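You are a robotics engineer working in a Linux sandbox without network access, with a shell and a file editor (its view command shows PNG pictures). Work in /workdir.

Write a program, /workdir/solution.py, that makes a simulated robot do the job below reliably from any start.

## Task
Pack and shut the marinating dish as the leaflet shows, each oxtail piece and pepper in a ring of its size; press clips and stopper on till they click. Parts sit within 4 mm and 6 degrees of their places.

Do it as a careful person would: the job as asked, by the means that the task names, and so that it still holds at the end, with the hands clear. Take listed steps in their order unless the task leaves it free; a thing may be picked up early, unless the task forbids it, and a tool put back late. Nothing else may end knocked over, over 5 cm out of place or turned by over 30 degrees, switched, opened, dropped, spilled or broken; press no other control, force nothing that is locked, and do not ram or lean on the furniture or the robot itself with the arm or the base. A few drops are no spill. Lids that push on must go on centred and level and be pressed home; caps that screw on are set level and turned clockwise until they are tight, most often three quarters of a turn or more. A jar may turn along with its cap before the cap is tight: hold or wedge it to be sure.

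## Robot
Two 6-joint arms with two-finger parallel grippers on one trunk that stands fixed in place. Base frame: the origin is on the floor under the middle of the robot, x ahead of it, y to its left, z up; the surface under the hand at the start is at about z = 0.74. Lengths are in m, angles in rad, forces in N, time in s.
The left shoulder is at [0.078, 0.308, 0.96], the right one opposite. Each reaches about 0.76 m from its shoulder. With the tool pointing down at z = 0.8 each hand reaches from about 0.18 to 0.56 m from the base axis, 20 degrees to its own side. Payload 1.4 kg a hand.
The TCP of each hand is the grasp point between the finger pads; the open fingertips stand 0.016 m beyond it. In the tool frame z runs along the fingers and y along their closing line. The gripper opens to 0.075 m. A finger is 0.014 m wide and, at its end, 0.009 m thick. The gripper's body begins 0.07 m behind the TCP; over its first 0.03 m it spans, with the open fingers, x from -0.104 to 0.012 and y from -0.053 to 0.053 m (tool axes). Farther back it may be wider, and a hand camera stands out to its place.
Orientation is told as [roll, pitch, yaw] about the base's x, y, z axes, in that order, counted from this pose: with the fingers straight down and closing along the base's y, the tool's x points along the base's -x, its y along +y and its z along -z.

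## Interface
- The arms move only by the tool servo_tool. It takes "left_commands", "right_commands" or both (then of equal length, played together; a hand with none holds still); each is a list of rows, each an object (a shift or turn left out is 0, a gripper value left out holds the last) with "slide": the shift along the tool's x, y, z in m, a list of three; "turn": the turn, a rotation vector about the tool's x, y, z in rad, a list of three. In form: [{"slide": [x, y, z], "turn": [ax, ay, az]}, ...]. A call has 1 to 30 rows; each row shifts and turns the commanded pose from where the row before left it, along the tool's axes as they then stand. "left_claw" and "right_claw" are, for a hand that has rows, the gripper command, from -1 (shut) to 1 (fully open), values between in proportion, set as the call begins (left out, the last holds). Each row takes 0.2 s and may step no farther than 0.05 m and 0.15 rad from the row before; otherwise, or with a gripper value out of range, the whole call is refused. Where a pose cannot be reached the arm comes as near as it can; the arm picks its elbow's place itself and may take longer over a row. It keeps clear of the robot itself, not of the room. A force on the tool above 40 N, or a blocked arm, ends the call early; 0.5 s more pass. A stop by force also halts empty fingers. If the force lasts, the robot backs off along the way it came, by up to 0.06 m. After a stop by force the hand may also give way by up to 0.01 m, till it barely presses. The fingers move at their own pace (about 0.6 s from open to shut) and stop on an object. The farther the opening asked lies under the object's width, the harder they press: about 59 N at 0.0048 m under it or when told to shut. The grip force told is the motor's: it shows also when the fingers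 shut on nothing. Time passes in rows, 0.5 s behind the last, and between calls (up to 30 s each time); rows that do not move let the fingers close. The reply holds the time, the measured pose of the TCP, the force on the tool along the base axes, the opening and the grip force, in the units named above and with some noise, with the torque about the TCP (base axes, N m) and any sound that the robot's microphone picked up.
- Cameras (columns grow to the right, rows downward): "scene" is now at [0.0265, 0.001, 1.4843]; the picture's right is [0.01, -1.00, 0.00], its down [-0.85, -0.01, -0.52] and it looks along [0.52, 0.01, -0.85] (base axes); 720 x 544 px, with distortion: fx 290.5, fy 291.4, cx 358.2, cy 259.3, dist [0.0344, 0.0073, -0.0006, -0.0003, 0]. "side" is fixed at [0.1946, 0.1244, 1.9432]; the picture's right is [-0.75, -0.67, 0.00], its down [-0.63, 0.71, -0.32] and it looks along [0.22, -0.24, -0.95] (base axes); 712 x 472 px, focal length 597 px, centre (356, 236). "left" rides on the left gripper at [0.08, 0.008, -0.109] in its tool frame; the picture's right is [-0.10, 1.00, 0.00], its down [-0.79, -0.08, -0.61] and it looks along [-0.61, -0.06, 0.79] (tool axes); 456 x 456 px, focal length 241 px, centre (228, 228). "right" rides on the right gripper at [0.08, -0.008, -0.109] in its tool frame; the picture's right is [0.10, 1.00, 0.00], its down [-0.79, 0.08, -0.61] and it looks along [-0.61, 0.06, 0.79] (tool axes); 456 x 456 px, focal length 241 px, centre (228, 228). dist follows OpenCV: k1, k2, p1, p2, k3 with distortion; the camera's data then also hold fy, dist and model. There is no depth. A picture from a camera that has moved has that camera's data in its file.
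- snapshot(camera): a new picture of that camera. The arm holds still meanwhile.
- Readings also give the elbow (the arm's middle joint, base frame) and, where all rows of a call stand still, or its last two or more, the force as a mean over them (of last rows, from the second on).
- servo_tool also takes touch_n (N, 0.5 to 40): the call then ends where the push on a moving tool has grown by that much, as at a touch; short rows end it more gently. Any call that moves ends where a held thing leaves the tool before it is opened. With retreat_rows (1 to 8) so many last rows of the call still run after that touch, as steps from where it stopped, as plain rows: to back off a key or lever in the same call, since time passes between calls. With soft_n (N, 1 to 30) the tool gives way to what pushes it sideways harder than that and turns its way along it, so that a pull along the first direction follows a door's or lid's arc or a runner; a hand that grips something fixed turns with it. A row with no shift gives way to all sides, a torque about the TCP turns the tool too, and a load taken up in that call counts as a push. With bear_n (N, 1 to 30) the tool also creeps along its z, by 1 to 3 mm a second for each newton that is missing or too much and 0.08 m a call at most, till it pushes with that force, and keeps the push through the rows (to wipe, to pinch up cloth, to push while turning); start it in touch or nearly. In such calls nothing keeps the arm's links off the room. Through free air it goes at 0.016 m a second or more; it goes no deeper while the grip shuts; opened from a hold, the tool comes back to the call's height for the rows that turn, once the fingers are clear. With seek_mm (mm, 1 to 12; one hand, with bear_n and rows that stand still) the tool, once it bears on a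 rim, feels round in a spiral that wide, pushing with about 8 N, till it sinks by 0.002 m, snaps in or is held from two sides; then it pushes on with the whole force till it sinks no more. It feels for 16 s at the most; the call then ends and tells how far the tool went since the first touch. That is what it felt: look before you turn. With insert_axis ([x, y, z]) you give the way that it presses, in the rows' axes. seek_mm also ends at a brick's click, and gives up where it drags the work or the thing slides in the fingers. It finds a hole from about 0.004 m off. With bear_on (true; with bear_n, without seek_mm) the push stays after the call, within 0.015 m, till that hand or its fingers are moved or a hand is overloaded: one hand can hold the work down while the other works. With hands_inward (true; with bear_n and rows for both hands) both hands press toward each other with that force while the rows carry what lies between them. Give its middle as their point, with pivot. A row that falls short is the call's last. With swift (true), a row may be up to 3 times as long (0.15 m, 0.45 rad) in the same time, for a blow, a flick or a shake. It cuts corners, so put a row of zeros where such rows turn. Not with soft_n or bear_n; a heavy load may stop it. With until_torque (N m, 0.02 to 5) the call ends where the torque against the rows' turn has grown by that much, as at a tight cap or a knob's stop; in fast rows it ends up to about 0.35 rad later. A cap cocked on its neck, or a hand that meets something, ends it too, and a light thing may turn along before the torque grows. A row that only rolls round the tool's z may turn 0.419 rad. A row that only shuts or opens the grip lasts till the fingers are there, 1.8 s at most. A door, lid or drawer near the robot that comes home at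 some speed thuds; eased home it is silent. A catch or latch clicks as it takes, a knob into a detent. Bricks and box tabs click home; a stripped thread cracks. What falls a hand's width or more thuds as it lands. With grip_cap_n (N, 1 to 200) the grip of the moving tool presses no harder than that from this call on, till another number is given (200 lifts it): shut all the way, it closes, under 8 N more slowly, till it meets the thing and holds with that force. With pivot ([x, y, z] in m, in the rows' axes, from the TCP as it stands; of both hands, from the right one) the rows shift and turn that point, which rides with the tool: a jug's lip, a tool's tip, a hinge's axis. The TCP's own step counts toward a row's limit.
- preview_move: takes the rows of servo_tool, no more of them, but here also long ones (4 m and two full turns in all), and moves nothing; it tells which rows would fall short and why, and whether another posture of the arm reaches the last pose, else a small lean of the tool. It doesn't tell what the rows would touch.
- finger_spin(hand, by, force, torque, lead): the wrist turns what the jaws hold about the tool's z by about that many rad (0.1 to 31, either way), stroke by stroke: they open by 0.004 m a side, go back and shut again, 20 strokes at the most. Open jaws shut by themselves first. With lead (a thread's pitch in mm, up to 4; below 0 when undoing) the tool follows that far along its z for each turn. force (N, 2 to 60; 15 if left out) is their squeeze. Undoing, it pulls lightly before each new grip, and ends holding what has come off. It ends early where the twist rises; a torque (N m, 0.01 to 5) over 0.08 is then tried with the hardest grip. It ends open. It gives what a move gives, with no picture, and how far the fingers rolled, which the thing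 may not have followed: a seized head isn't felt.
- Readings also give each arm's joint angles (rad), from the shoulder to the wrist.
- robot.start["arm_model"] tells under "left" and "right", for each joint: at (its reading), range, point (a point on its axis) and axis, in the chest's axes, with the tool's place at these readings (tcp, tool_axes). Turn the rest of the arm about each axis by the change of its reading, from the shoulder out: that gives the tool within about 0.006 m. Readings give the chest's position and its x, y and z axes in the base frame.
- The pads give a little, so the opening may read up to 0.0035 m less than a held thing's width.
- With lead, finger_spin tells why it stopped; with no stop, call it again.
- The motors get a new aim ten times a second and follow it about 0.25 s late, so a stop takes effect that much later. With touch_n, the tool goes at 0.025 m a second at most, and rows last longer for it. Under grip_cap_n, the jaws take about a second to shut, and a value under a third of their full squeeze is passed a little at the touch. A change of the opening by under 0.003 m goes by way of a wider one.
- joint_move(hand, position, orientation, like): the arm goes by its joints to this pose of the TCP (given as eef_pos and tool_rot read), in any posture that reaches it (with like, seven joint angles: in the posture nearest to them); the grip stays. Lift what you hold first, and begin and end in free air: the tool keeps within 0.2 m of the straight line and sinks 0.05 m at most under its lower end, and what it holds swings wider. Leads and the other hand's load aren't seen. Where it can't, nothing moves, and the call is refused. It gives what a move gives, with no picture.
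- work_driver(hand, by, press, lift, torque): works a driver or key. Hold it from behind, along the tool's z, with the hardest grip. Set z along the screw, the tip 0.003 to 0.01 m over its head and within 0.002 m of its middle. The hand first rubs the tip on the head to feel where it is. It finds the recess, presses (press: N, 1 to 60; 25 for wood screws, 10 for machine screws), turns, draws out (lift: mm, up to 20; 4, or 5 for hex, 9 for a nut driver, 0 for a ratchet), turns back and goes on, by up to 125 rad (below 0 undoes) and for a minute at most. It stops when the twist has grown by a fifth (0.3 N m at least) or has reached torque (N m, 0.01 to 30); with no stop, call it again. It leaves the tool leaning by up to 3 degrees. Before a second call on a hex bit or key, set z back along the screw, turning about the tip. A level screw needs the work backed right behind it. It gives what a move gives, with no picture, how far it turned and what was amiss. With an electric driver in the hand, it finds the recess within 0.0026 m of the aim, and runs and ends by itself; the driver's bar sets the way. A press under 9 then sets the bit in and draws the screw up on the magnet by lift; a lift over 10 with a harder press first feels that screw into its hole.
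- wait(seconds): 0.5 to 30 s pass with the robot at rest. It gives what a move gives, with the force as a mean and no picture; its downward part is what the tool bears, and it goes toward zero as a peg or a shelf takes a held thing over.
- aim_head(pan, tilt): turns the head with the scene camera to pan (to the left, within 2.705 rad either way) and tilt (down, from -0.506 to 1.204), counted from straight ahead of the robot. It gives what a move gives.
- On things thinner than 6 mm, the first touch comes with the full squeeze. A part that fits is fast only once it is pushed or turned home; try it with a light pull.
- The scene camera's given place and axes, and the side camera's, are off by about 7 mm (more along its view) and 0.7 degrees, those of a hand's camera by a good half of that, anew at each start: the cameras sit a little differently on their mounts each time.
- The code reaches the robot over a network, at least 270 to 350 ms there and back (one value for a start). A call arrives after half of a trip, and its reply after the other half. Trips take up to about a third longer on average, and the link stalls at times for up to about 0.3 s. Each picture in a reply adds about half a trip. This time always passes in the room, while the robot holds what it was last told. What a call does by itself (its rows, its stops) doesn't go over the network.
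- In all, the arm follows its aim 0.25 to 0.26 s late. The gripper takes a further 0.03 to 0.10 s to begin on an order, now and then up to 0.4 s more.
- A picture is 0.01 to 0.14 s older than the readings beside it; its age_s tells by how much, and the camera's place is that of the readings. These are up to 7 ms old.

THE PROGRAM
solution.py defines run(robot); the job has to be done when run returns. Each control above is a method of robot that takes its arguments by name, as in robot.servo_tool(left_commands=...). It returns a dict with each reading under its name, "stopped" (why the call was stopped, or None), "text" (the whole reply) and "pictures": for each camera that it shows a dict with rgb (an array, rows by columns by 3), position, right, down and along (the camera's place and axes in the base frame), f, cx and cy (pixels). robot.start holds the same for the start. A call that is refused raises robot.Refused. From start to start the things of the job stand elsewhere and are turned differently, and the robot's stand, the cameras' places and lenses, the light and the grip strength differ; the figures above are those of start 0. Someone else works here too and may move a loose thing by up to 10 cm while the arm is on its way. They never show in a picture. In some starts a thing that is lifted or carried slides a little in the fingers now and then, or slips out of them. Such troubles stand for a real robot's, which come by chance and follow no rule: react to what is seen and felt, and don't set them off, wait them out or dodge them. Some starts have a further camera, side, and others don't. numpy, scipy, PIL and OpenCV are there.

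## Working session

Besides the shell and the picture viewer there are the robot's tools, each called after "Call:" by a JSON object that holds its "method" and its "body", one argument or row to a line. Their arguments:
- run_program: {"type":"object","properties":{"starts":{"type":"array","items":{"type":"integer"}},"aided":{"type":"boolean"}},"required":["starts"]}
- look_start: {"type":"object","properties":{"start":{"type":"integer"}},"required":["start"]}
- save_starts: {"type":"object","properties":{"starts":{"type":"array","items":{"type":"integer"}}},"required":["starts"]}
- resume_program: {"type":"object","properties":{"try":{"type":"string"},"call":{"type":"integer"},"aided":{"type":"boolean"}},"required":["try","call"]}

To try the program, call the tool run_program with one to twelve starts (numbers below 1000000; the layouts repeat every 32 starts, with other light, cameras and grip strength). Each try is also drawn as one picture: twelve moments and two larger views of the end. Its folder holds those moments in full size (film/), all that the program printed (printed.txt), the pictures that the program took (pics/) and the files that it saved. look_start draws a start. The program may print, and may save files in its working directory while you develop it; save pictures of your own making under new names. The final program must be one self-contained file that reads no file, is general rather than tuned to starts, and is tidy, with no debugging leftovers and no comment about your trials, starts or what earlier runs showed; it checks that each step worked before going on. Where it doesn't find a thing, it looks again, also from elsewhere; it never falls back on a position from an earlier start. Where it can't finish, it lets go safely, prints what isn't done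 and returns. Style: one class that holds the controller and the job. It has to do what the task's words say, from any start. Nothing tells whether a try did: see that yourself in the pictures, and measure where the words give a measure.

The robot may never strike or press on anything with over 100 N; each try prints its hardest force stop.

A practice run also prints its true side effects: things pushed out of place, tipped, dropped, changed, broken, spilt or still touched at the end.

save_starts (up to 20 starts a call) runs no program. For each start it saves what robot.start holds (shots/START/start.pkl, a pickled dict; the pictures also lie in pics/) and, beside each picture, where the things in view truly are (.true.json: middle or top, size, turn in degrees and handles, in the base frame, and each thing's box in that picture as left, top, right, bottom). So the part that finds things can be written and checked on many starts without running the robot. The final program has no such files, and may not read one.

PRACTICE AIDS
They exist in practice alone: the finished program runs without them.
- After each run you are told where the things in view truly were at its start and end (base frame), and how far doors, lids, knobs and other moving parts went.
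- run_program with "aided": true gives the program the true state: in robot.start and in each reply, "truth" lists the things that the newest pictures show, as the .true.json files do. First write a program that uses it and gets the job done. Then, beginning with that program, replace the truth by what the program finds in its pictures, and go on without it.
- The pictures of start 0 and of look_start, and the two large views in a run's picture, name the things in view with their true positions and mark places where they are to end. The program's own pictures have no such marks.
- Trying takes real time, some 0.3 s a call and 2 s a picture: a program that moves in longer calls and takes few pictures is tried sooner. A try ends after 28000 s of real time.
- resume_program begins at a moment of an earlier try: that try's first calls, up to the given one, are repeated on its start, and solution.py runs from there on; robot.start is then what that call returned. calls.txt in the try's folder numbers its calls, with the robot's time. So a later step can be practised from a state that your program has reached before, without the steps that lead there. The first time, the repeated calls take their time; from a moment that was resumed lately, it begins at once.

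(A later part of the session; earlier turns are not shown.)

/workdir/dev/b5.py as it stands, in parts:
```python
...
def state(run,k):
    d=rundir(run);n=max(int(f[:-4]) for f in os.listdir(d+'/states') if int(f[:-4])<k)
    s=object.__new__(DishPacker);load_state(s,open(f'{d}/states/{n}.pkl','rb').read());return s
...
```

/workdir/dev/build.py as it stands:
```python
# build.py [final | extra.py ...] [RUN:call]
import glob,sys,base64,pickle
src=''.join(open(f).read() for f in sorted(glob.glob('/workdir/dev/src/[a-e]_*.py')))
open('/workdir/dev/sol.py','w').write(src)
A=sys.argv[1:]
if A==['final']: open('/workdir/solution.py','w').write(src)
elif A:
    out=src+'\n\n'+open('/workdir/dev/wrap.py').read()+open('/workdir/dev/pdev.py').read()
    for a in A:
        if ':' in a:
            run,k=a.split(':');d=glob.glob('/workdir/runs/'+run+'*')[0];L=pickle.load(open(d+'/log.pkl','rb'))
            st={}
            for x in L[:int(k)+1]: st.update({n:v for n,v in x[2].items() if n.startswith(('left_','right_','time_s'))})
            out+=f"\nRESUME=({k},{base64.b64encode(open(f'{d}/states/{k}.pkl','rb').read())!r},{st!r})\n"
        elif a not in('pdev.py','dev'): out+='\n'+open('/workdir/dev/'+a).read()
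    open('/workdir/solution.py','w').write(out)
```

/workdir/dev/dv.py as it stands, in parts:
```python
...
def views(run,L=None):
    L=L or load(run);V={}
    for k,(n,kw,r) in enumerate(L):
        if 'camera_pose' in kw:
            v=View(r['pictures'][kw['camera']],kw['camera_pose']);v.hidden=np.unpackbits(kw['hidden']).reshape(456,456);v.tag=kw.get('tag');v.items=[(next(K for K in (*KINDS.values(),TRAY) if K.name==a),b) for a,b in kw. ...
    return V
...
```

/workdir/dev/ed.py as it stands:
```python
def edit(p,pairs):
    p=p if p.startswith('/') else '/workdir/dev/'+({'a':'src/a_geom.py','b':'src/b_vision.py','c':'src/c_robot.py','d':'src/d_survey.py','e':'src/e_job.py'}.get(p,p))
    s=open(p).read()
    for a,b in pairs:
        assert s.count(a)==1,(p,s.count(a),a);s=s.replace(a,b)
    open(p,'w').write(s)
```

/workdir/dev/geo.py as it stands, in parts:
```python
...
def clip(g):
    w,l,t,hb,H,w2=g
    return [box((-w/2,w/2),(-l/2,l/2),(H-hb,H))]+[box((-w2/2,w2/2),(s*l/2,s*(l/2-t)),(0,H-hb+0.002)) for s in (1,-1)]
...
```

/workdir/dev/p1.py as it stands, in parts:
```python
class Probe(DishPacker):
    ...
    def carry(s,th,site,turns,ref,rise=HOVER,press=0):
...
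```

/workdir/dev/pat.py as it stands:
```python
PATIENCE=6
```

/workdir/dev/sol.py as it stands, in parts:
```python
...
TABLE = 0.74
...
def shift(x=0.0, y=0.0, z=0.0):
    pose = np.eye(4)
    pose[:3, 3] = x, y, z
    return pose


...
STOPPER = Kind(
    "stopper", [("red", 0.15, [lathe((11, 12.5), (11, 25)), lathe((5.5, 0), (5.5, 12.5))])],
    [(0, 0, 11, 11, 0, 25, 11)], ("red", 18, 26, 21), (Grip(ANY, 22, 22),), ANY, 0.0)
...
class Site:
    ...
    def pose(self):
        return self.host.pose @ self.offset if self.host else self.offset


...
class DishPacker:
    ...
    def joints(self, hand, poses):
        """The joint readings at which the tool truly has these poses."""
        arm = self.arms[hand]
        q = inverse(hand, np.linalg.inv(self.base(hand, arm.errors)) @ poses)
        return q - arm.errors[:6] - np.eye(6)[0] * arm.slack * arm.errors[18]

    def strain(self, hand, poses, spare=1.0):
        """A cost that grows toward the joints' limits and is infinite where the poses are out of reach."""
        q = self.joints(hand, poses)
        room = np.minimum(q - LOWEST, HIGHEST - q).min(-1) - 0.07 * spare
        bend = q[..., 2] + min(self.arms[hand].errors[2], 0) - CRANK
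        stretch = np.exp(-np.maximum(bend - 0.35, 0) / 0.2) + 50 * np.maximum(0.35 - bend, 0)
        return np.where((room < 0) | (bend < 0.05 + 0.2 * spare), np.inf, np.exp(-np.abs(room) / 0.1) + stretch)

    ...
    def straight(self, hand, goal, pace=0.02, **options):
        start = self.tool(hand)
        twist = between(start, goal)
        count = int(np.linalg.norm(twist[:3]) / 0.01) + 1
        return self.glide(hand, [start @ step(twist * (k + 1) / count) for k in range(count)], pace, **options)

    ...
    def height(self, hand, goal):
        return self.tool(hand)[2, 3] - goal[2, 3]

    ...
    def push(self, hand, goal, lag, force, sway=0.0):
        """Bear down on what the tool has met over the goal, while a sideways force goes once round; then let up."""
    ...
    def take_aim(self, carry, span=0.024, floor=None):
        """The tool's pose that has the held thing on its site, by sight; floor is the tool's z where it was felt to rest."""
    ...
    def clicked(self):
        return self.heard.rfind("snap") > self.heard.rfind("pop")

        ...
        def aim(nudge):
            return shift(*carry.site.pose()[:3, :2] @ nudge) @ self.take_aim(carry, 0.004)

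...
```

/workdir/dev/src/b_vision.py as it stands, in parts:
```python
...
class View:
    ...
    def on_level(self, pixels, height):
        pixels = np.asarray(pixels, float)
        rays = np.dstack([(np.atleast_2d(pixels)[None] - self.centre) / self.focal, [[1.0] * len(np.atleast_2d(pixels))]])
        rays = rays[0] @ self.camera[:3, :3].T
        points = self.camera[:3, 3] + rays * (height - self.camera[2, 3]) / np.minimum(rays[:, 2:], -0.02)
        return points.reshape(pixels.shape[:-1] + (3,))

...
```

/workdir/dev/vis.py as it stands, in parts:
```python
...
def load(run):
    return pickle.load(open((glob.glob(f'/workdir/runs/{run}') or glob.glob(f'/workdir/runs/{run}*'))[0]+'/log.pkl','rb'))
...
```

View /workdir/dev/img/m.png

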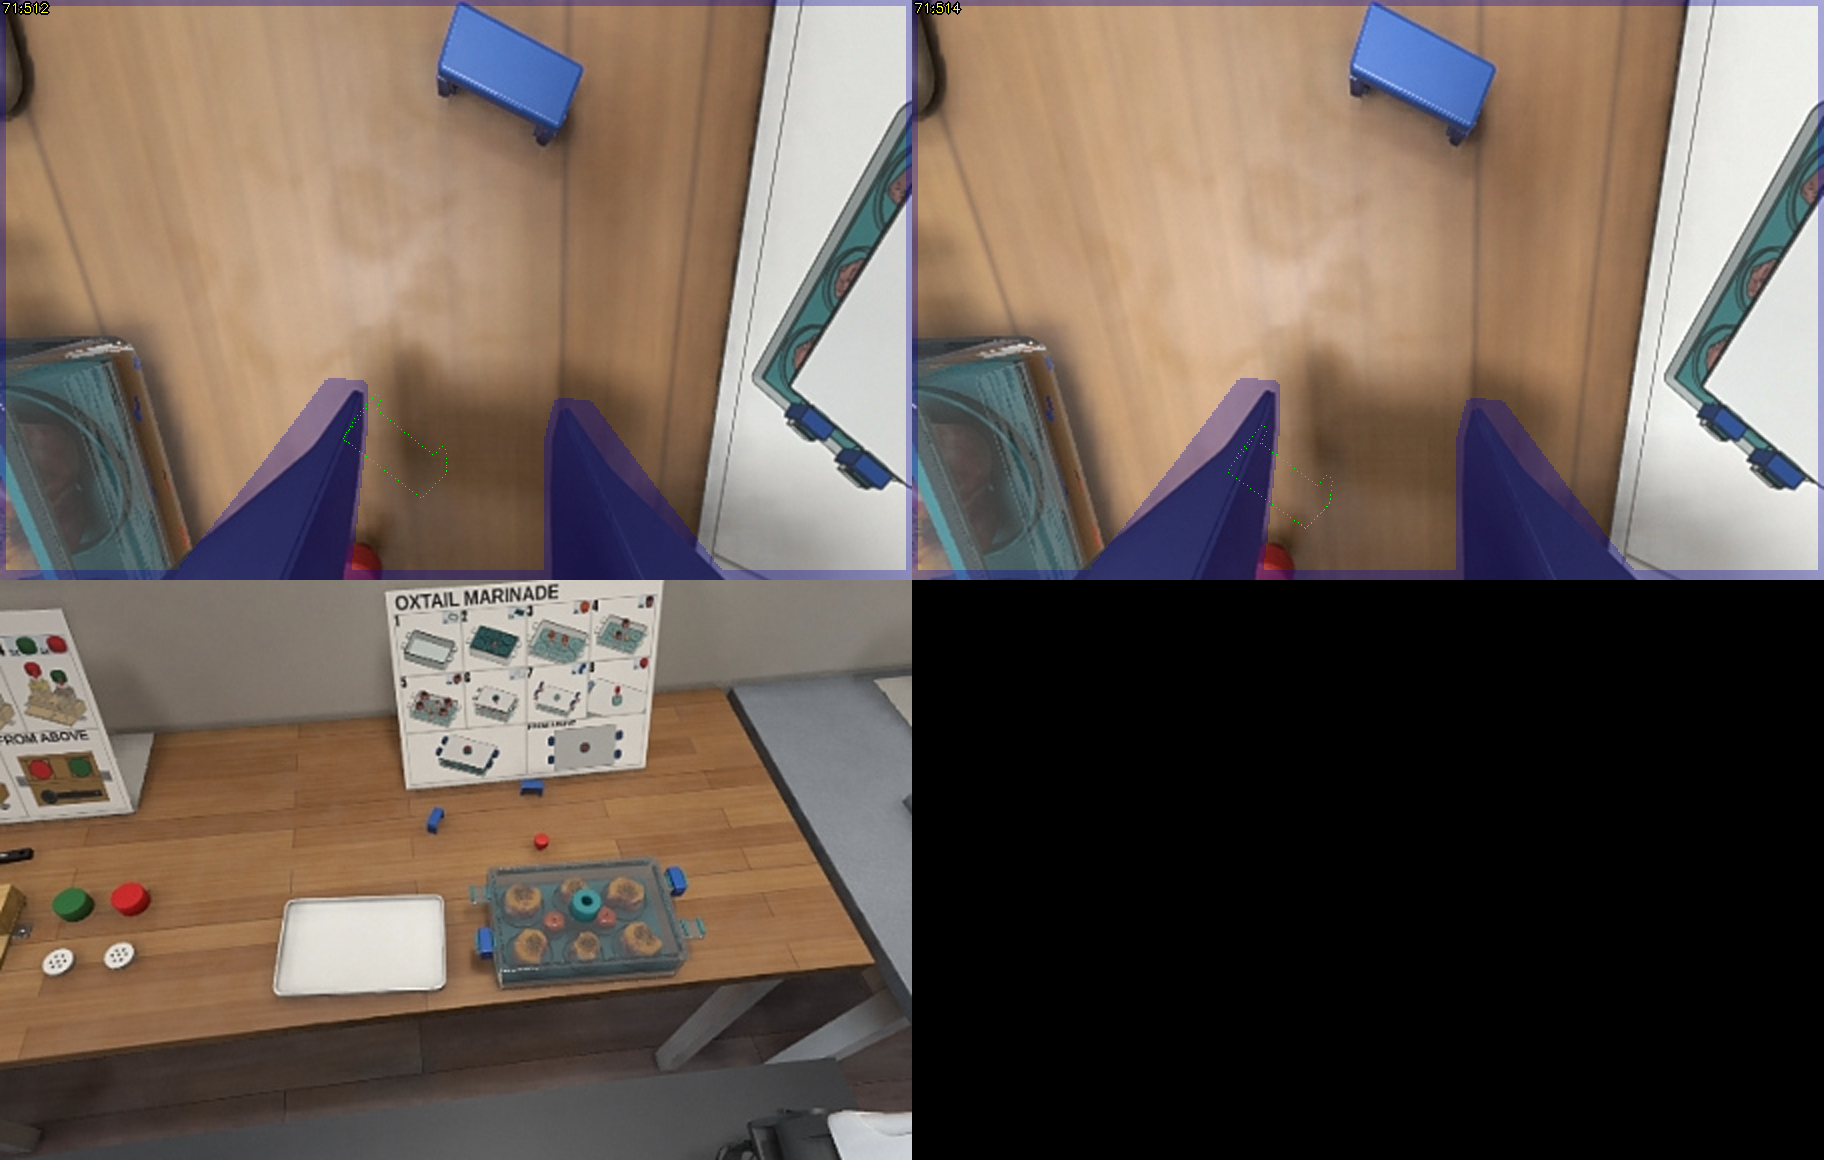

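```bash
cd /workdir/dev; cat > /tmp/x.py <<'E'
from b5 import *
run='034_start71'
L=load(run);s=state(run,515);V=views(run,L)
T=L[514][1]['tool']
for dz in (0,.02,.04,.05,.06,.065):
    P=(shift(z=dz)@T);print(dz,s.joints('right',P).round(2),s.strain('right',P,0))
v=V[514];print(v.on_level(np.array([[430,10],[410,140],[392,270.]]),TABLE).round(3))
v=V[518];print(v.on_level(np.array([[408/912*720,(790-580)/912*720],[647/912*720,(770-580)/912*720]]),TABLE).round(3))
print(L[516][2]['text'][600:])
E
PYTHONPATH=.:$PYTHONPATH python /tmp/x.py; grep -n "leaflet" src/d_survey.py src/b_vision.py
```

```text
0 [ 0.17  1.25  0.6   1.14 -0.22  1.91] 1.171908339003071
0.02 [ 0.17  1.25  0.52  1.22 -0.22  1.91] 4.810942752515504
0.04 [ 0.17  1.29  0.36  1.34 -0.22  1.91] 12.963351049495634
0.05 [ 0.17  1.33  0.24  1.42 -0.22  1.91] inf
0.06 [ 0.17  1.31  0.24  1.43 -0.22  1.91] inf
0.065 [ 0.17  1.3   0.24  1.44 -0.22  1.91] inf
[[ 0.732 -0.029  0.74 ]
 [ 0.736 -0.104  0.74 ]
 [ 0.744 -0.216  0.74 ]]
src/d_survey.py:104:    def hide_leaflets(self, view):
src/d_survey.py:105:        for block in self.leaflets:
src/d_survey.py:116:        self.leaflets = self.leaflets or [Block(shift(*foot) @ turn(1, 31 * DEG) @ shift(0.05, 0, 0.15), np.array([0.05, 0.21, 0.15]))
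src/d_survey.py:117:                                          for foot in leaflet_feet(view)]
src/d_survey.py:118:        self.hide_leaflets(view)
src/d_survey.py:149:                self.hide_leaflets(view)
src/b_vision.py:137:# The leaflet's steps in order: the part, the part that takes it, its seats on that, and how deep it sinks into them.
src/b_vision.py:270:def leaflet_feet(view):
src/b_vision.py:271:    """The middles of the lower edges of the leaflets: long edges with the table before them and paper behind."""Traceback (most recent call last):
  File "/tmp/x.py", line 8, in <module>
    v=V[518];print(v.on_level(np.array([[408/912*720,(790-580)/912*720],[647/912*720,(770-580)/912*720]]),TABLE).round(3))
      ~^^^^^
KeyError: 518
```

```bash
cd /workdir/dev; cat src/d_survey.py
```

```text
    # ------------------------------------------------------------ knowing where things are

    def all(self, *kinds):
        return [thing for thing in self.things if thing.kind in kinds]

    def loose(self, *kinds):
        return [thing for thing in self.all(*kinds) if not thing.seat]

    def one(self, kind):
        if not self.all(kind):
            raise Setback("the " + kind.name + " is not to be seen")
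        return self.all(kind)[0]

    def stand(self, thing, pose):
        """Note a thing's new pose; what is seated on it goes along."""
        for other in self.things:
            if other.seat and other.seat.host is thing:
                self.stand(other, pose @ np.linalg.solve(thing.pose, other.pose))
        thing.pose = upright(*pose[:3, 3], heading(pose))

    def update(self, thing, pose):
        """Note a thing's new place on its level; what it is seated on goes along too."""
        pose = upright(*pose[:2, 3], thing.pose[2, 3], heading(pose))
        if thing.seat:
            self.update(thing.seat.host, pose @ np.linalg.solve(thing.pose, thing.seat.host.pose))
        else:
            self.stand(thing, pose)

    def grounds(self, kind):
        """What a thing of this kind may stand on, highest first: (pose, half length, half width)."""
        out = [(lid.pose @ shift(z=LID_TOP * MM), 0.125, 0.082) for lid in self.all(LID) if kind not in (LID, RACK, TRAY)]
        for dish in self.all(DISH):
            if kind in (LID, RACK):
                out.append((dish.pose @ shift(z=(RIM - 4) * MM), 0.125, 0.082))
            elif kind is not TRAY:
                out.append((dish.pose @ shift(z=(FLOOR + PLATE) * MM), 0.121, 0.078))
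        return out + [(tray.pose @ shift(z=0.004), 0.115, 0.072) for tray in self.all(TRAY) if kind is not TRAY]

    def spot(self, view, kinds):
        """The things of these kinds that the picture shows, best first; those that are known stay as they are."""
        kind, height = kinds[-1], kinds[-1].patch[1] * MM
        dish = self.all(DISH)
        found = []
        for unlike, size, pose in patches(kind, view, TABLE):
            if kinds == OXTAIL:
                unlike = min(unlike, max(0.3, unlike - 0.35))
            pixel = view.pixels(pose[:3, 3] + (0, 0, height))
            if unlike > 0.6 or not -0.8 < pose[1, 3] < 0.58:
                continue
            same = [thing for thing in self.all(*kinds)
                    if np.linalg.norm((view.on_level(pixel, thing.pose[2, 3] + height) - thing.pose[:3, 3])[:2]) < 0.024]
            for ground, half_x, half_y in self.grounds(kind):
                point = view.on_level(pixel, ground[2, 3] + height) - (0, 0, height)
                if (np.abs(apply(np.linalg.inv(ground), point)[:2]) < (half_x, half_y)).all():
                    pose = upright(*point, heading(pose))
                    if kind is RACK and self.in_dish(pose) and abs(math.sin(heading(pose) - heading(ground))) < 0.15:
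                        pose = dish[0].pose @ shift(z=FLOOR * MM)
                    break
            far = max(0.0, apart(pose, dish[0].pose) - 0.45) if dish else 0.0
            found.append((0.0, same[0]) if same else (unlike + 3 * far, Thing(kind, pose, size)))
        return [thing for _, thing in sorted(found, key=lambda entry: entry[0]) if not thing.seat]

    def restock(self, view, kinds, everywhere=True):
        """Bring the list of loose things of these kinds up to date; the head's picture shows nearly all of the table."""
        wanted = sum(COUNT[kind] for kind in kinds) - len(self.all(*kinds)) + len(self.loose(*kinds))
        if wanted:
            old, seen = self.loose(*kinds), self.spot(view, kinds)
            moved = [thing for thing in seen if everywhere and any(apart(thing.pose, known.pose) < 0.2 for known in old)]
            kept = list(dict.fromkeys(moved + old + seen))[:wanted]
            self.things = [thing for thing in self.things if thing not in old] + kept
            for thing in kept:
                if thing not in old and thing.kind in (LID, TRAY):
                    turns = np.arange(0, 180, 3) if thing.kind is LID else np.arange(-9, 10, 3)
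                    guess = search(thing.kind, view, thing.pose, 0.009, turns * DEG, 0.003)
                    thing.pose = fit(thing.kind, view, guess, [0.01, 0.01, 1e-4, 1e-4, 1e-4, 0.1], (3, 2)).pose
            self.rank_oxtail()

    def rank_oxtail(self):
        """Of the pieces whose size no hand has seen from close by, the smallest are taken for the small ones."""
        small = COUNT[SMALL] - sum(not thing.size for thing in self.all(SMALL))
        for rank, thing in enumerate(sorted((t for t in self.all(*OXTAIL) if t.size), key=lambda t: t.size)):
            thing.kind = SMALL if rank < small else LARGE

    def find_dish(self, view):
        clear = view.hidden.copy()
        for thing in self.loose(LID, TRAY):
            if thing.pose[2, 3] < TABLE + 0.03:
                view.hide(apply(thing.pose, thing.hull()))
        known = self.all(DISH)
        if known:
            guess = search(DISH, view, known[0].pose, 0.16, np.arange(-40, 41, 5) * DEG, 0.008)
        else:
            guess = search(DISH, view, upright(0.42, -0.1, TABLE), 0.32, np.arange(0, 180, 7.5) * DEG, 0.012)
        guess = search(DISH, view, guess, 0.012, np.arange(-6, 7, 2) * DEG, 0.002)
        sight = fit(DISH, view, guess, [0.01, 0.01, 1e-4, 1e-4, 1e-4, 0.1], (3, 2))
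        view.hidden = clear
        if sight.support < 0.5:
            return
        if not known:
            self.things.append(Thing(DISH, sight.pose))
        elif apart(sight.pose, known[0].pose) > 0.014 or abs(wrap(heading(sight.pose) - heading(known[0].pose))) > 4 * DEG:
            self.update(known[0], sight.pose)

    def hide_leaflets(self, view):
        for block in self.leaflets:
            face = apply(block.pose, [(-0.05, y, z) for y in (-0.215, 0.215) for z in (-0.15, 0.15)])
            if view.local(face)[:, 2].min() > 0.02:
                view.hide(face)

    def survey(self):
        """Park both arms and see with the head's camera where everything is."""
        for hand in SIDE:
            self.park(hand)
        picture = self.call("snapshot", camera="scene")["pictures"]["scene"]
        view = View(picture, camera_of(picture))
        self.leaflets = self.leaflets or [Block(shift(*foot) @ turn(1, 31 * DEG) @ shift(0.05, 0, 0.15), np.array([0.05, 0.21, 0.15]))
                                          for foot in leaflet_feet(view)]
        self.hide_leaflets(view)
        first = not self.all(DISH)
        if not first:
            self.find_dish(view)
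        for kind in (TRAY, RACK, LID):
            self.restock(view, (kind,))
        if first:
            self.find_dish(view)
        for kinds in ((PEPPER,), OXTAIL, (CLIP,), (STOPPER,)):
            self.restock(view, kinds)
        if self.things:
            span = np.vstack([apply(thing.pose, thing.hull()) for thing in self.things])[:, 1]
            self.flanks = [Block(shift(0.6, y, TABLE), np.array([0.42, 0.3, 0.11]))
                           for y in (max(span.max(), 0.3) + 0.42, min(span.min(), -0.5) - 0.42)]
        return view

    def scan(self, kinds):
        """Go over the table with the hands' cameras till all things of these kinds are found."""
        def missing():
            return len(self.all(*kinds)) < sum(COUNT[kind] for kind in kinds)

        if missing():
            self.survey()
        for x, y in ((x, y) for x in (0.19, 0.4, 0.6) for y in (-0.28, -0.08, -0.48, 0.12, 0.32)):
            hand = "right" if y < 0 else "left"
            if missing() and self.arms[hand].calibrated:
                self.park(OTHER[hand])
                try:
                    view = self.go_and_look(hand, box(x / MM, y / MM, 60, 110, TABLE / MM, TABLE / MM))
                except Setback:
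                    continue
                self.hide_leaflets(view)
                self.restock(view, kinds, everywhere=False)

    def in_dish(self, pose):
        return any((np.abs(between(dish.pose, pose)[:2]) < (0.125, 0.082)).all() for dish in self.all(DISH))

    def on_rim(self, thing):
        return thing.kind is RACK and self.in_dish(thing.pose) and thing.pose[2, 3] > TABLE + 0.04

    def covered(self):
        return any(self.in_dish(lid.pose) or any(arm.holds is lid for arm in self.arms.values()) for lid in self.all(LID))

    def seen_by_food(self, thing):
        return thing.kind is DISH and self.covered() and any(food.seat for food in self.all(*FOOD))

    def guise(self, thing, alone=False):
        """How the thing looks now: behind glass the rack is known by its rings, and parts that are joined are seen as one."""
        parts = [(thing, thing.kind.layers)]
        for rack in self.all(RACK):
            if rack.seat and thing.kind in (RACK, DISH) and not alone:
                parts = [(rack, [RING_WALLS]), (self.one(DISH), DISH.layers)]
            elif thing is rack and self.in_dish(rack.pose) and not self.on_rim(rack):
                parts = [(rack, [RING_WALLS])]
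        if self.seen_by_food(thing):
            parts = [(thing, DISH.layers)] + [(food, [(colour, 0.2 * least, solids) for colour, least, solids in food.kind.layers])
                                              for food in self.all(*FOOD) if food.seat]
        if thing.kind is LID and thing.seat:
            parts += [(part, part.kind.layers) for part in self.all(DISH) + self.all(CLIP) if part.seat or part.kind is DISH]
        layers, holes = {}, None
        for part, shown in parts:
            place = np.linalg.solve(thing.pose, part.pose)
            for colour, least, solids in shown:
                layers.setdefault((colour, least if colour != "glass" else 0.05), []).extend(apply(place, s) for s in solids)
            holes = holes if part.kind.holes is None else apply(place, part.kind.holes)
        return replace(thing.kind, layers=[(*key, solids) for key, solids in layers.items()], holes=holes)

    def unobstructed(self, view, thing):
        """The picture without the pixels where other things are in front of this one."""
        view = copy.copy(view)
        view.hidden = view.hidden.copy()
        for arm in self.arms.values():
            if arm.holds not in (None, thing) and arm.holds.kind is not LID:
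                view.hide(apply(view.tool @ arm.in_hand, arm.holds.hull()))
        for rack in self.all(RACK) if thing.kind is DISH else ():
            if self.on_rim(rack) and not any(arm.holds is rack for arm in self.arms.values()):
                view.hide(apply(rack.pose, rack.hull() * 1.12))
        for food in self.all(*FOOD) if thing.kind in (RACK, DISH) and not self.seen_by_food(thing) else ():
            if food.seat:
                view.hide(apply(food.pose, food.hull()))
        return view

    def locate(self, view, thing, span=0.024, free=False):
        """The thing's pose in a hand's picture, or None if it is not within about that span of where it should be."""
        kind, looks, view = thing.kind, self.guise(thing), self.unobstructed(view, thing)
        if kind in FLAT:
            spread = [0.01, 0.01, 0.012, 0.1, 0.1, 0.1] if free else [0.01, 0.01, 0.002, 0.01, 0.01, span * 4]
        else:
            spread = [0.01, 0.01, 0.001, 0.005, 0.005, 0.3 if kind.swing else 1e-4]
        yaws = np.linspace(-1, 1, 7 if kind.swing else 1) * kind.swing * (min(span / 0.024, 1) if kind in FLAT else 1)
        guesses = [search(looks, view, thing.pose, span, YAWS if kind in OXTAIL else yaws, min(0.003, span / 3))]
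        if kind in OXTAIL:
            guesses = [search(looks, view, guesses[0] @ turn(2, yaw), 0.008, yaws[1::2], 0.002) for yaw in YAWS[::2]]
        reaches = (3, 2, 2) if span < 0.005 else (6, 5, 3, 2, 2) if kind in FLAT else (5, 3, 2)
        sights = [fit(looks, view, guess, spread, reaches) for guess in guesses]
        sight = max(sights, key=lambda s: s.contrast + 0.02 * (not thing.size) * math.cos(heading(s.pose) - heading(thing.pose)))
        if kind in (RACK, DISH) and self.one(RACK).seat and not self.covered():     # the rack has some play in the dish
            looks, level = self.guise(thing, alone=True), upright(*sight.pose[:2, 3], thing.pose[2, 3], heading(sight.pose))
            start = search(looks, view, level, 0.006, np.arange(-1, 2) * DEG, 0.0015)
            alone = fit(looks, view, level, [0.01, 0.01, 0.0015, 0.005, 0.005, 0.05], (4, 3, 2, 2), start)
            sight = alone if alone.is_clear(kind, spread) else sight
        return sight.pose if sight.is_clear(kind, spread) else None

    def look_closely(self, view, thing, span=0.024):
        """Bring a loose thing's pose up to date from a hand's picture, and tell the size of oxtail by its curry."""
        for _, size, pose in patches(LARGE, view, thing.pose[2, 3]) if thing.size and thing.kind in OXTAIL else ():
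            whole = view.shows(view.pixels(apply(pose, lathe((size / 2 / MM + 5, 32))))).all()
            if thing.size and whole and size > 0.025 and apart(pose, thing.pose) < 0.028:
                small = size < 0.0395 and len(self.all(SMALL)) - len(self.loose(SMALL)) < COUNT[SMALL]
                thing.kind, thing.pose, thing.size = SMALL if small else LARGE, pose, 0.0
                self.rank_oxtail()
        pose = self.locate(view, thing, span)
        if pose is not None:
            self.update(thing, pose)
        return pose
```

```bash
cd /workdir; R=runs/034_start88; awk '$1>=548' $R/notes.txt | grep -v "locate\|hold sup" | cut -c1-170 | head -70; for r in runs/034_* runs/033_*; do echo $r; awk '/PLAN stopper/{f=1} f' $r/notes.txt | grep "push\|snap\|pop\|PRESS" | cut -c1-90 | head -12; done
```

```text
548 1420s   lower [4.5] at [-0.1 -0.3 3.3] F[-0.2 0.1 1.3] M[0.1 0.1] lag[0.0 1.6 -1.5]
549 1420s   aim: tool off [-0.1 -0.4 -3.8 0.0 0.0 -0.0] world [0.3 0.3 3.8] TRUE[0.2 -1.0 4.5 -90.0] tilt 1 EST[-0.2 -0.3 3.3]
550 1423s   lower [-3.0] at [0.1 -0.3 0.6] F[-0.3 0.8 3.2] M[0.4 0.0] lag[-0.2 2.0 -5.1]
551 1425s   lead [344.7 -95.7 841.8] F[-0.5 -0.4 5.0] M[0.5 -0.2] lag[-6.9 -2.2 -12.3]
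552 1426s   push (2, 0) at [-0.5 -0.3 0.2] [-0.1 -0.1 0.0] F[0.8 -0.8 3.1] M[0.2 -0.4] lag[-4.3 -0.6 -8.6]
554 1432s   push (1, 2) at [-0.1 -0.5 0.3] [-0.2 0.3 0.1] F[-1.4 -1.5 3.4] M[0.1 -0.4] lag[-4.4 -0.2 -8.5]
555 1436s   !! pop 
556 1438s   push (1, 3.5) at [0.2 -0.3 0.5] [-0.1 0.3 0.0] F[-0.9 -0.7 2.7] M[-0.1 -0.4] lag[-4.7 0.5 -8.6]
557 1440s   lead [344.0 -95.7 840.0] F[-3.0 -0.4 10.4] M[0.9 -1.3] lag[-21.4 -7.2 -27.7]
558 1441s   push (10, 0) at [0.5 -0.2 0.1] [-0.0 0.2 0.1] F[-2.3 -1.5 4.4] M[0.4 0.0] lag[-5.9 -1.0 -10.3]
561 1446s  PRESS stopper 3
565 1454s   lower [16.0 7.0] at [0.5 -0.5 7.3] F[0.1 -0.2 0.0] M[-0.2 -0.1] lag[-0.1 1.8 -3.1]
566 1456s   !! snap 
566 1456s   lower [-3.0] at [1.3 -0.1 0.9] F[-1.4 0.1 5.0] M[0.2 0.6] lag[-1.5 1.9 -7.1]
567 1459s  CONFIRM stopper True TRUE[0.2 -1.0 4.5 -90.0] tilt 1 EST[-0.0 0.0 0.0]
569 1461s  PRESS clip 4
573 1474s   lower [16.0 7.0] at [0.4 -0.3 5.3] F[-0.3 0.5 0.3] M[-0.3 0.1] lag[1.3 1.3 -2.4]
574 1476s   lower [-3.0] at [0.7 0.2 2.0] F[-1.8 -0.7 1.1] M[0.0 0.1] lag[0.6 1.0 -7.6]
575 1478s   lead [376.4 49.2 826.4] F[2.2 1.1 6.8] M[-0.4 0.6] lag[-7.3 -7.6 -22.3]
576 1479s   push (6, 0) at [0.9 0.2 2.3] [0.2 -0.2 0.3] F[0.2 0.9 1.8] M[-0.5 -0.5] lag[0.5 1.4 -4.1]
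577 1481s   lead [375.7 49.0 824.1] F[-2.0 -1.9 13.3] M[-0.7 0.0] lag[-19.5 -19.4 -46.2]
578 1483s   push (14, 0) at [1.0 0.0 2.3] [0.1 0.1 0.3] F[-1.1 0.1 0.1] M[-0.6 0.0] lag[0.2 0.9 -6.4]
580 1489s   push (8, 2) at [1.0 0.4 2.5] [-0.2 0.0 0.1] F[0.5 3.4 3.6] M[-0.6 0.0] lag[-0.0 1.4 -4.7]
581 1491s   lead [375.5 48.2 821.6] F[0.9 1.0 21.2] M[-1.1 0.4] lag[-31.6 -33.3 -68.4]
582 1493s   push (22, 0) at [2.1 1.1 1.7] [0.1 -0.1 0.3] F[-1.9 -1.1 2.2] M[-0.3 0.1] lag[-1.7 -0.7 -8.4]
585 1500s  PRESS clip 4
589 1514s   lower [16.0 7.0] at [0.1 0.1 8.0] F[1.2 -0.3 1.3] M[0.1 0.2] lag[-1.4 2.6 -1.3]
590 1516s   lower [-3.0] at [1.2 -1.8 0.5] F[-0.7 0.0 4.4] M[-0.6 0.5] lag[-2.0 2.2 -4.7]
591 1518s   lead [316.6 -238.2 825.1] F[-0.2 -1.2 6.9] M[0.0 0.3] lag[-13.1 -1.5 -10.5]
592 1519s   push (6, 0) at [1.0 -1.8 0.8] [0.2 -0.1 0.2] F[-0.2 -0.2 2.2] M[0.3 -0.3] lag[-1.9 2.0 -1.9]
593 1522s   lead [316.0 -238.5 824.3] F[1.4 -0.9 16.0] M[-0.7 0.7] lag[-28.6 -7.9 -21.2]
594 1523s   push (14, 0) at [1.1 -1.5 0.6] [0.2 -0.2 -0.0] F[-0.3 -1.6 6.7] M[0.2 0.0] lag[-2.7 1.8 -2.6]
596 1529s   push (8, 2) at [0.5 -1.8 0.8] [0.0 -0.5 -0.2] F[1.2 -0.5 0.4] M[0.4 0.0] lag[-1.6 1.5 -2.5]
597 1532s   lead [314.1 -239.1 822.8] F[0.8 0.2 20.4] M[-0.3 0.5] lag[-43.2 -15.2 -30.0]
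598 1534s   push (22, 0) at [0.6 -1.8 0.3] [0.3 -0.6 -0.2] F[-1.0 -0.4 3.5] M[0.3 0.1] lag[-3.9 1.0 -3.9]
601 1540s  PRESS clip 4
605 1552s   lower [16.0 7.0] at [1.1 0.4 7.4] F[0.1 0.1 0.7] M[0.1 0.1] lag[-1.9 2.9 -2.0]
606 1554s   lower [-3.0] at [-0.3 -0.5 0.7] F[-2.8 -0.2 3.6] M[-0.1 -0.3] lag[-1.1 0.9 -5.7]
607 1556s   lead [388.9 -233.3 825.0] F[1.1 -1.0 7.6] M[-0.7 -0.1] lag[-13.5 -2.3 -14.5]
608 1558s   push (6, 0) at [-0.1 -0.2 1.1] [-0.1 -0.0 0.1] F[-0.6 0.5 1.4] M[0.2 -0.3] lag[-2.5 2.4 -3.2]
609 1560s   lead [388.0 -234.5 823.5] F[0.3 0.5 14.2] M[-0.2 0.2] lag[-30.0 -8.5 -28.9]
610 1561s   push (14, 0) at [-0.1 -1.2 0.8] [0.1 -0.2 0.1] F[0.4 0.4 4.2] M[-0.5 0.7] lag[-3.4 2.5 -4.4]
612 1567s   push (8, 2) at [-0.0 -1.2 1.0] [0.1 -0.2 0.1] F[0.5 0.1 2.7] M[0.3 0.1] lag[-2.1 2.0 -3.5]
613 1570s   lead [386.8 -235.9 822.2] F[0.0 -0.1 20.4] M[-0.2 0.5] lag[-47.0 -15.0 -42.1]
614 1572s   push (22, 0) at [-0.5 -1.4 0.8] [0.2 -0.5 -0.1] F[-2.1 -0.1 2.2] M[0.7 -0.1] lag[-4.1 0.9 -5.7]
617 1579s  PRESS clip 4
621 1593s   lower [16.0 7.0] at [-0.3 0.2 8.4] F[-0.1 -0.1 0.0] M[0.1 0.0] lag[-0.4 3.6 -2.2]
622 1595s   !! snap 
622 1595s   lower [-3.0] at [0.1 0.8 1.6] F[0.6 1.9 5.1] M[-0.3 0.3] lag[-0.5 2.8 -6.9]
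625 1605s END
runs/034_start65
574 1387s   !! snap 
runs/034_start71
621 1567s   !! snap 
runs/034_start72
669 1679s   !! snap 
runs/034_start79
710 1817s   !! snap 
runs/034_start88
552 1426s   push (2, 0) at [-0.5 -0.3 0.2] [-0.1 -0.1 0.0] F[0.8 -0.8 3.1] M[0.2 -0.4] lag
554 1432s   push (1, 2) at [-0.1 -0.5 0.3] [-0.2 0.3 0.1] F[-1.4 -1.5 3.4] M[0.1 -0.4] lag
555 1436s   !! pop 
556 1438s   push (1, 3.5) at [0.2 -0.3 0.5] [-0.1 0.3 0.0] F[-0.9 -0.7 2.7] M[-0.1 -0.4] l
558 1441s   push (10, 0) at [0.5 -0.2 0.1] [-0.0 0.2 0.1] F[-2.3 -1.5 4.4] M[0.4 0.0] lag[
561 1446s  PRESS stopper 3
566 1456s   !! snap 
569 1461s  PRESS clip 4
576 1479s   push (6, 0) at [0.9 0.2 2.3] [0.2 -0.2 0.3] F[0.2 0.9 1.8] M[-0.5 -0.5] lag[0.
578 1483s   push (14, 0) at [1.0 0.0 2.3] [0.1 0.1 0.3] F[-1.1 0.1 0.1] M[-0.6 0.0] lag[0.
580 1489s   push (8, 2) at [1.0 0.4 2.5] [-0.2 0.0 0.1] F[0.5 3.4 3.6] M[-0.6 0.0] lag[-0.
582 1493s   push (22, 0) at [2.1 1.1 1.7] [0.1 -0.1 0.3] F[-1.9 -1.1 2.2] M[-0.3 0.1] lag[
runs/033_start66
525 1352s   !! snap 
runs/033_start70
592 1478s   push (2, 0) at [0.2 -0.2 1.0] [0.1 -0.2 0.0] F[-1.7 -0.8 2.7] M[0.5 -0.6] lag[
594 1484s   push (1, 2) at [0.0 0.1 0.8] [0.0 -0.1 -0.3] F[-0.9 0.3 3.1] M[0.0 -0.3] lag[-
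596 1490s   push (1, 3.5) at [0.4 0.5 0.9] [-0.1 0.0 -0.2] F[-1.0 0.2 5.6] M[-0.3 -0.9] la
598 1493s   push (10, 0) at [0.5 0.5 0.6] [-0.3 -0.1 -0.3] F[-0.1 -0.8 3.6] M[0.0 -0.5] la
601 1498s  PRESS stopper 4
606 1508s   !! snap 
runs/033_start86
725 1916s   !! snap 
726 1917s   push (2, 0) at [-0.3 -0.3 1.2] [-0.3 0.3 0.1] F[-2.3 -1.6 1.8] M[1.4 -2.0] lag
runs/033_start88
691 1790s   !! snap 
692 1791s   push (2, 0) at [-0.8 0.4 -2.0] [-0.4 -0.1 0.2] F[-0.6 -1.0 4.2] M[0.1 1.1] lag
runs/033_start95
572 1414s   !! snap 
```

```bash
cd /workdir/dev; cp -r src src_v9; cat > /tmp/x.py <<'E'
from ed import edit
edit('e',[('''        def aim(nudge):
            return shift(*carry.site.pose()[:3, :2] @ nudge) @ self.take_aim(carry, 0.004)
''','''        def aim(nudge):
            return shift(*carry.site.pose()[:3, :2] @ nudge) @ self.take_aim(carry, 0.004)

        def is_in(least):       # a stopper that is held a little askew clicks only once it is let go and pressed
            return self.clicked() or carry.thing.kind is STOPPER and self.height(hand, goal) < least
'''),
('''                    if not self.clicked():
                        self.push(hand, goal, leaning, force, sway)
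            if self.clicked() or carry.thing.kind is STOPPER and self.height(hand, goal) < 0.004:
''','''                    if not is_in(0.002):
                        self.push(hand, goal, leaning, force, sway)
            if is_in(0.004):
'''),
('''    def put_back(self, hand):
''','''    def back_off(self, hand):
        """Rise toward free air, as far as the arm reaches."""
        tool = self.tool(hand)
        poses = np.array([shift(z=height) @ tool for height in np.linspace(0, np.clip(0.87 - tool[2, 3], 0, 0.07), 8)])
        self.straight(hand, poses[np.cumprod(self.strain(hand, poses[1:], 0.0) < 9).sum()], end_lag=0)

    def put_back(self, hand):
'''),
('''            self.straight(hand, shift(z=np.clip(0.87 - tool[2, 3], 0, 0.07)) @ tool, end_lag=0)
''','''            self.back_off(hand)
'''),
('''                self.straight(hand, shift(z=min(0.07, 0.87 - self.tool(hand)[2, 3])) @ self.tool(hand))
''','''                self.back_off(hand)
''')])
E
PYTHONPATH=.:$PYTHONPATH python /tmp/x.py; python build.py pat.py
```

```text
(no output)
```

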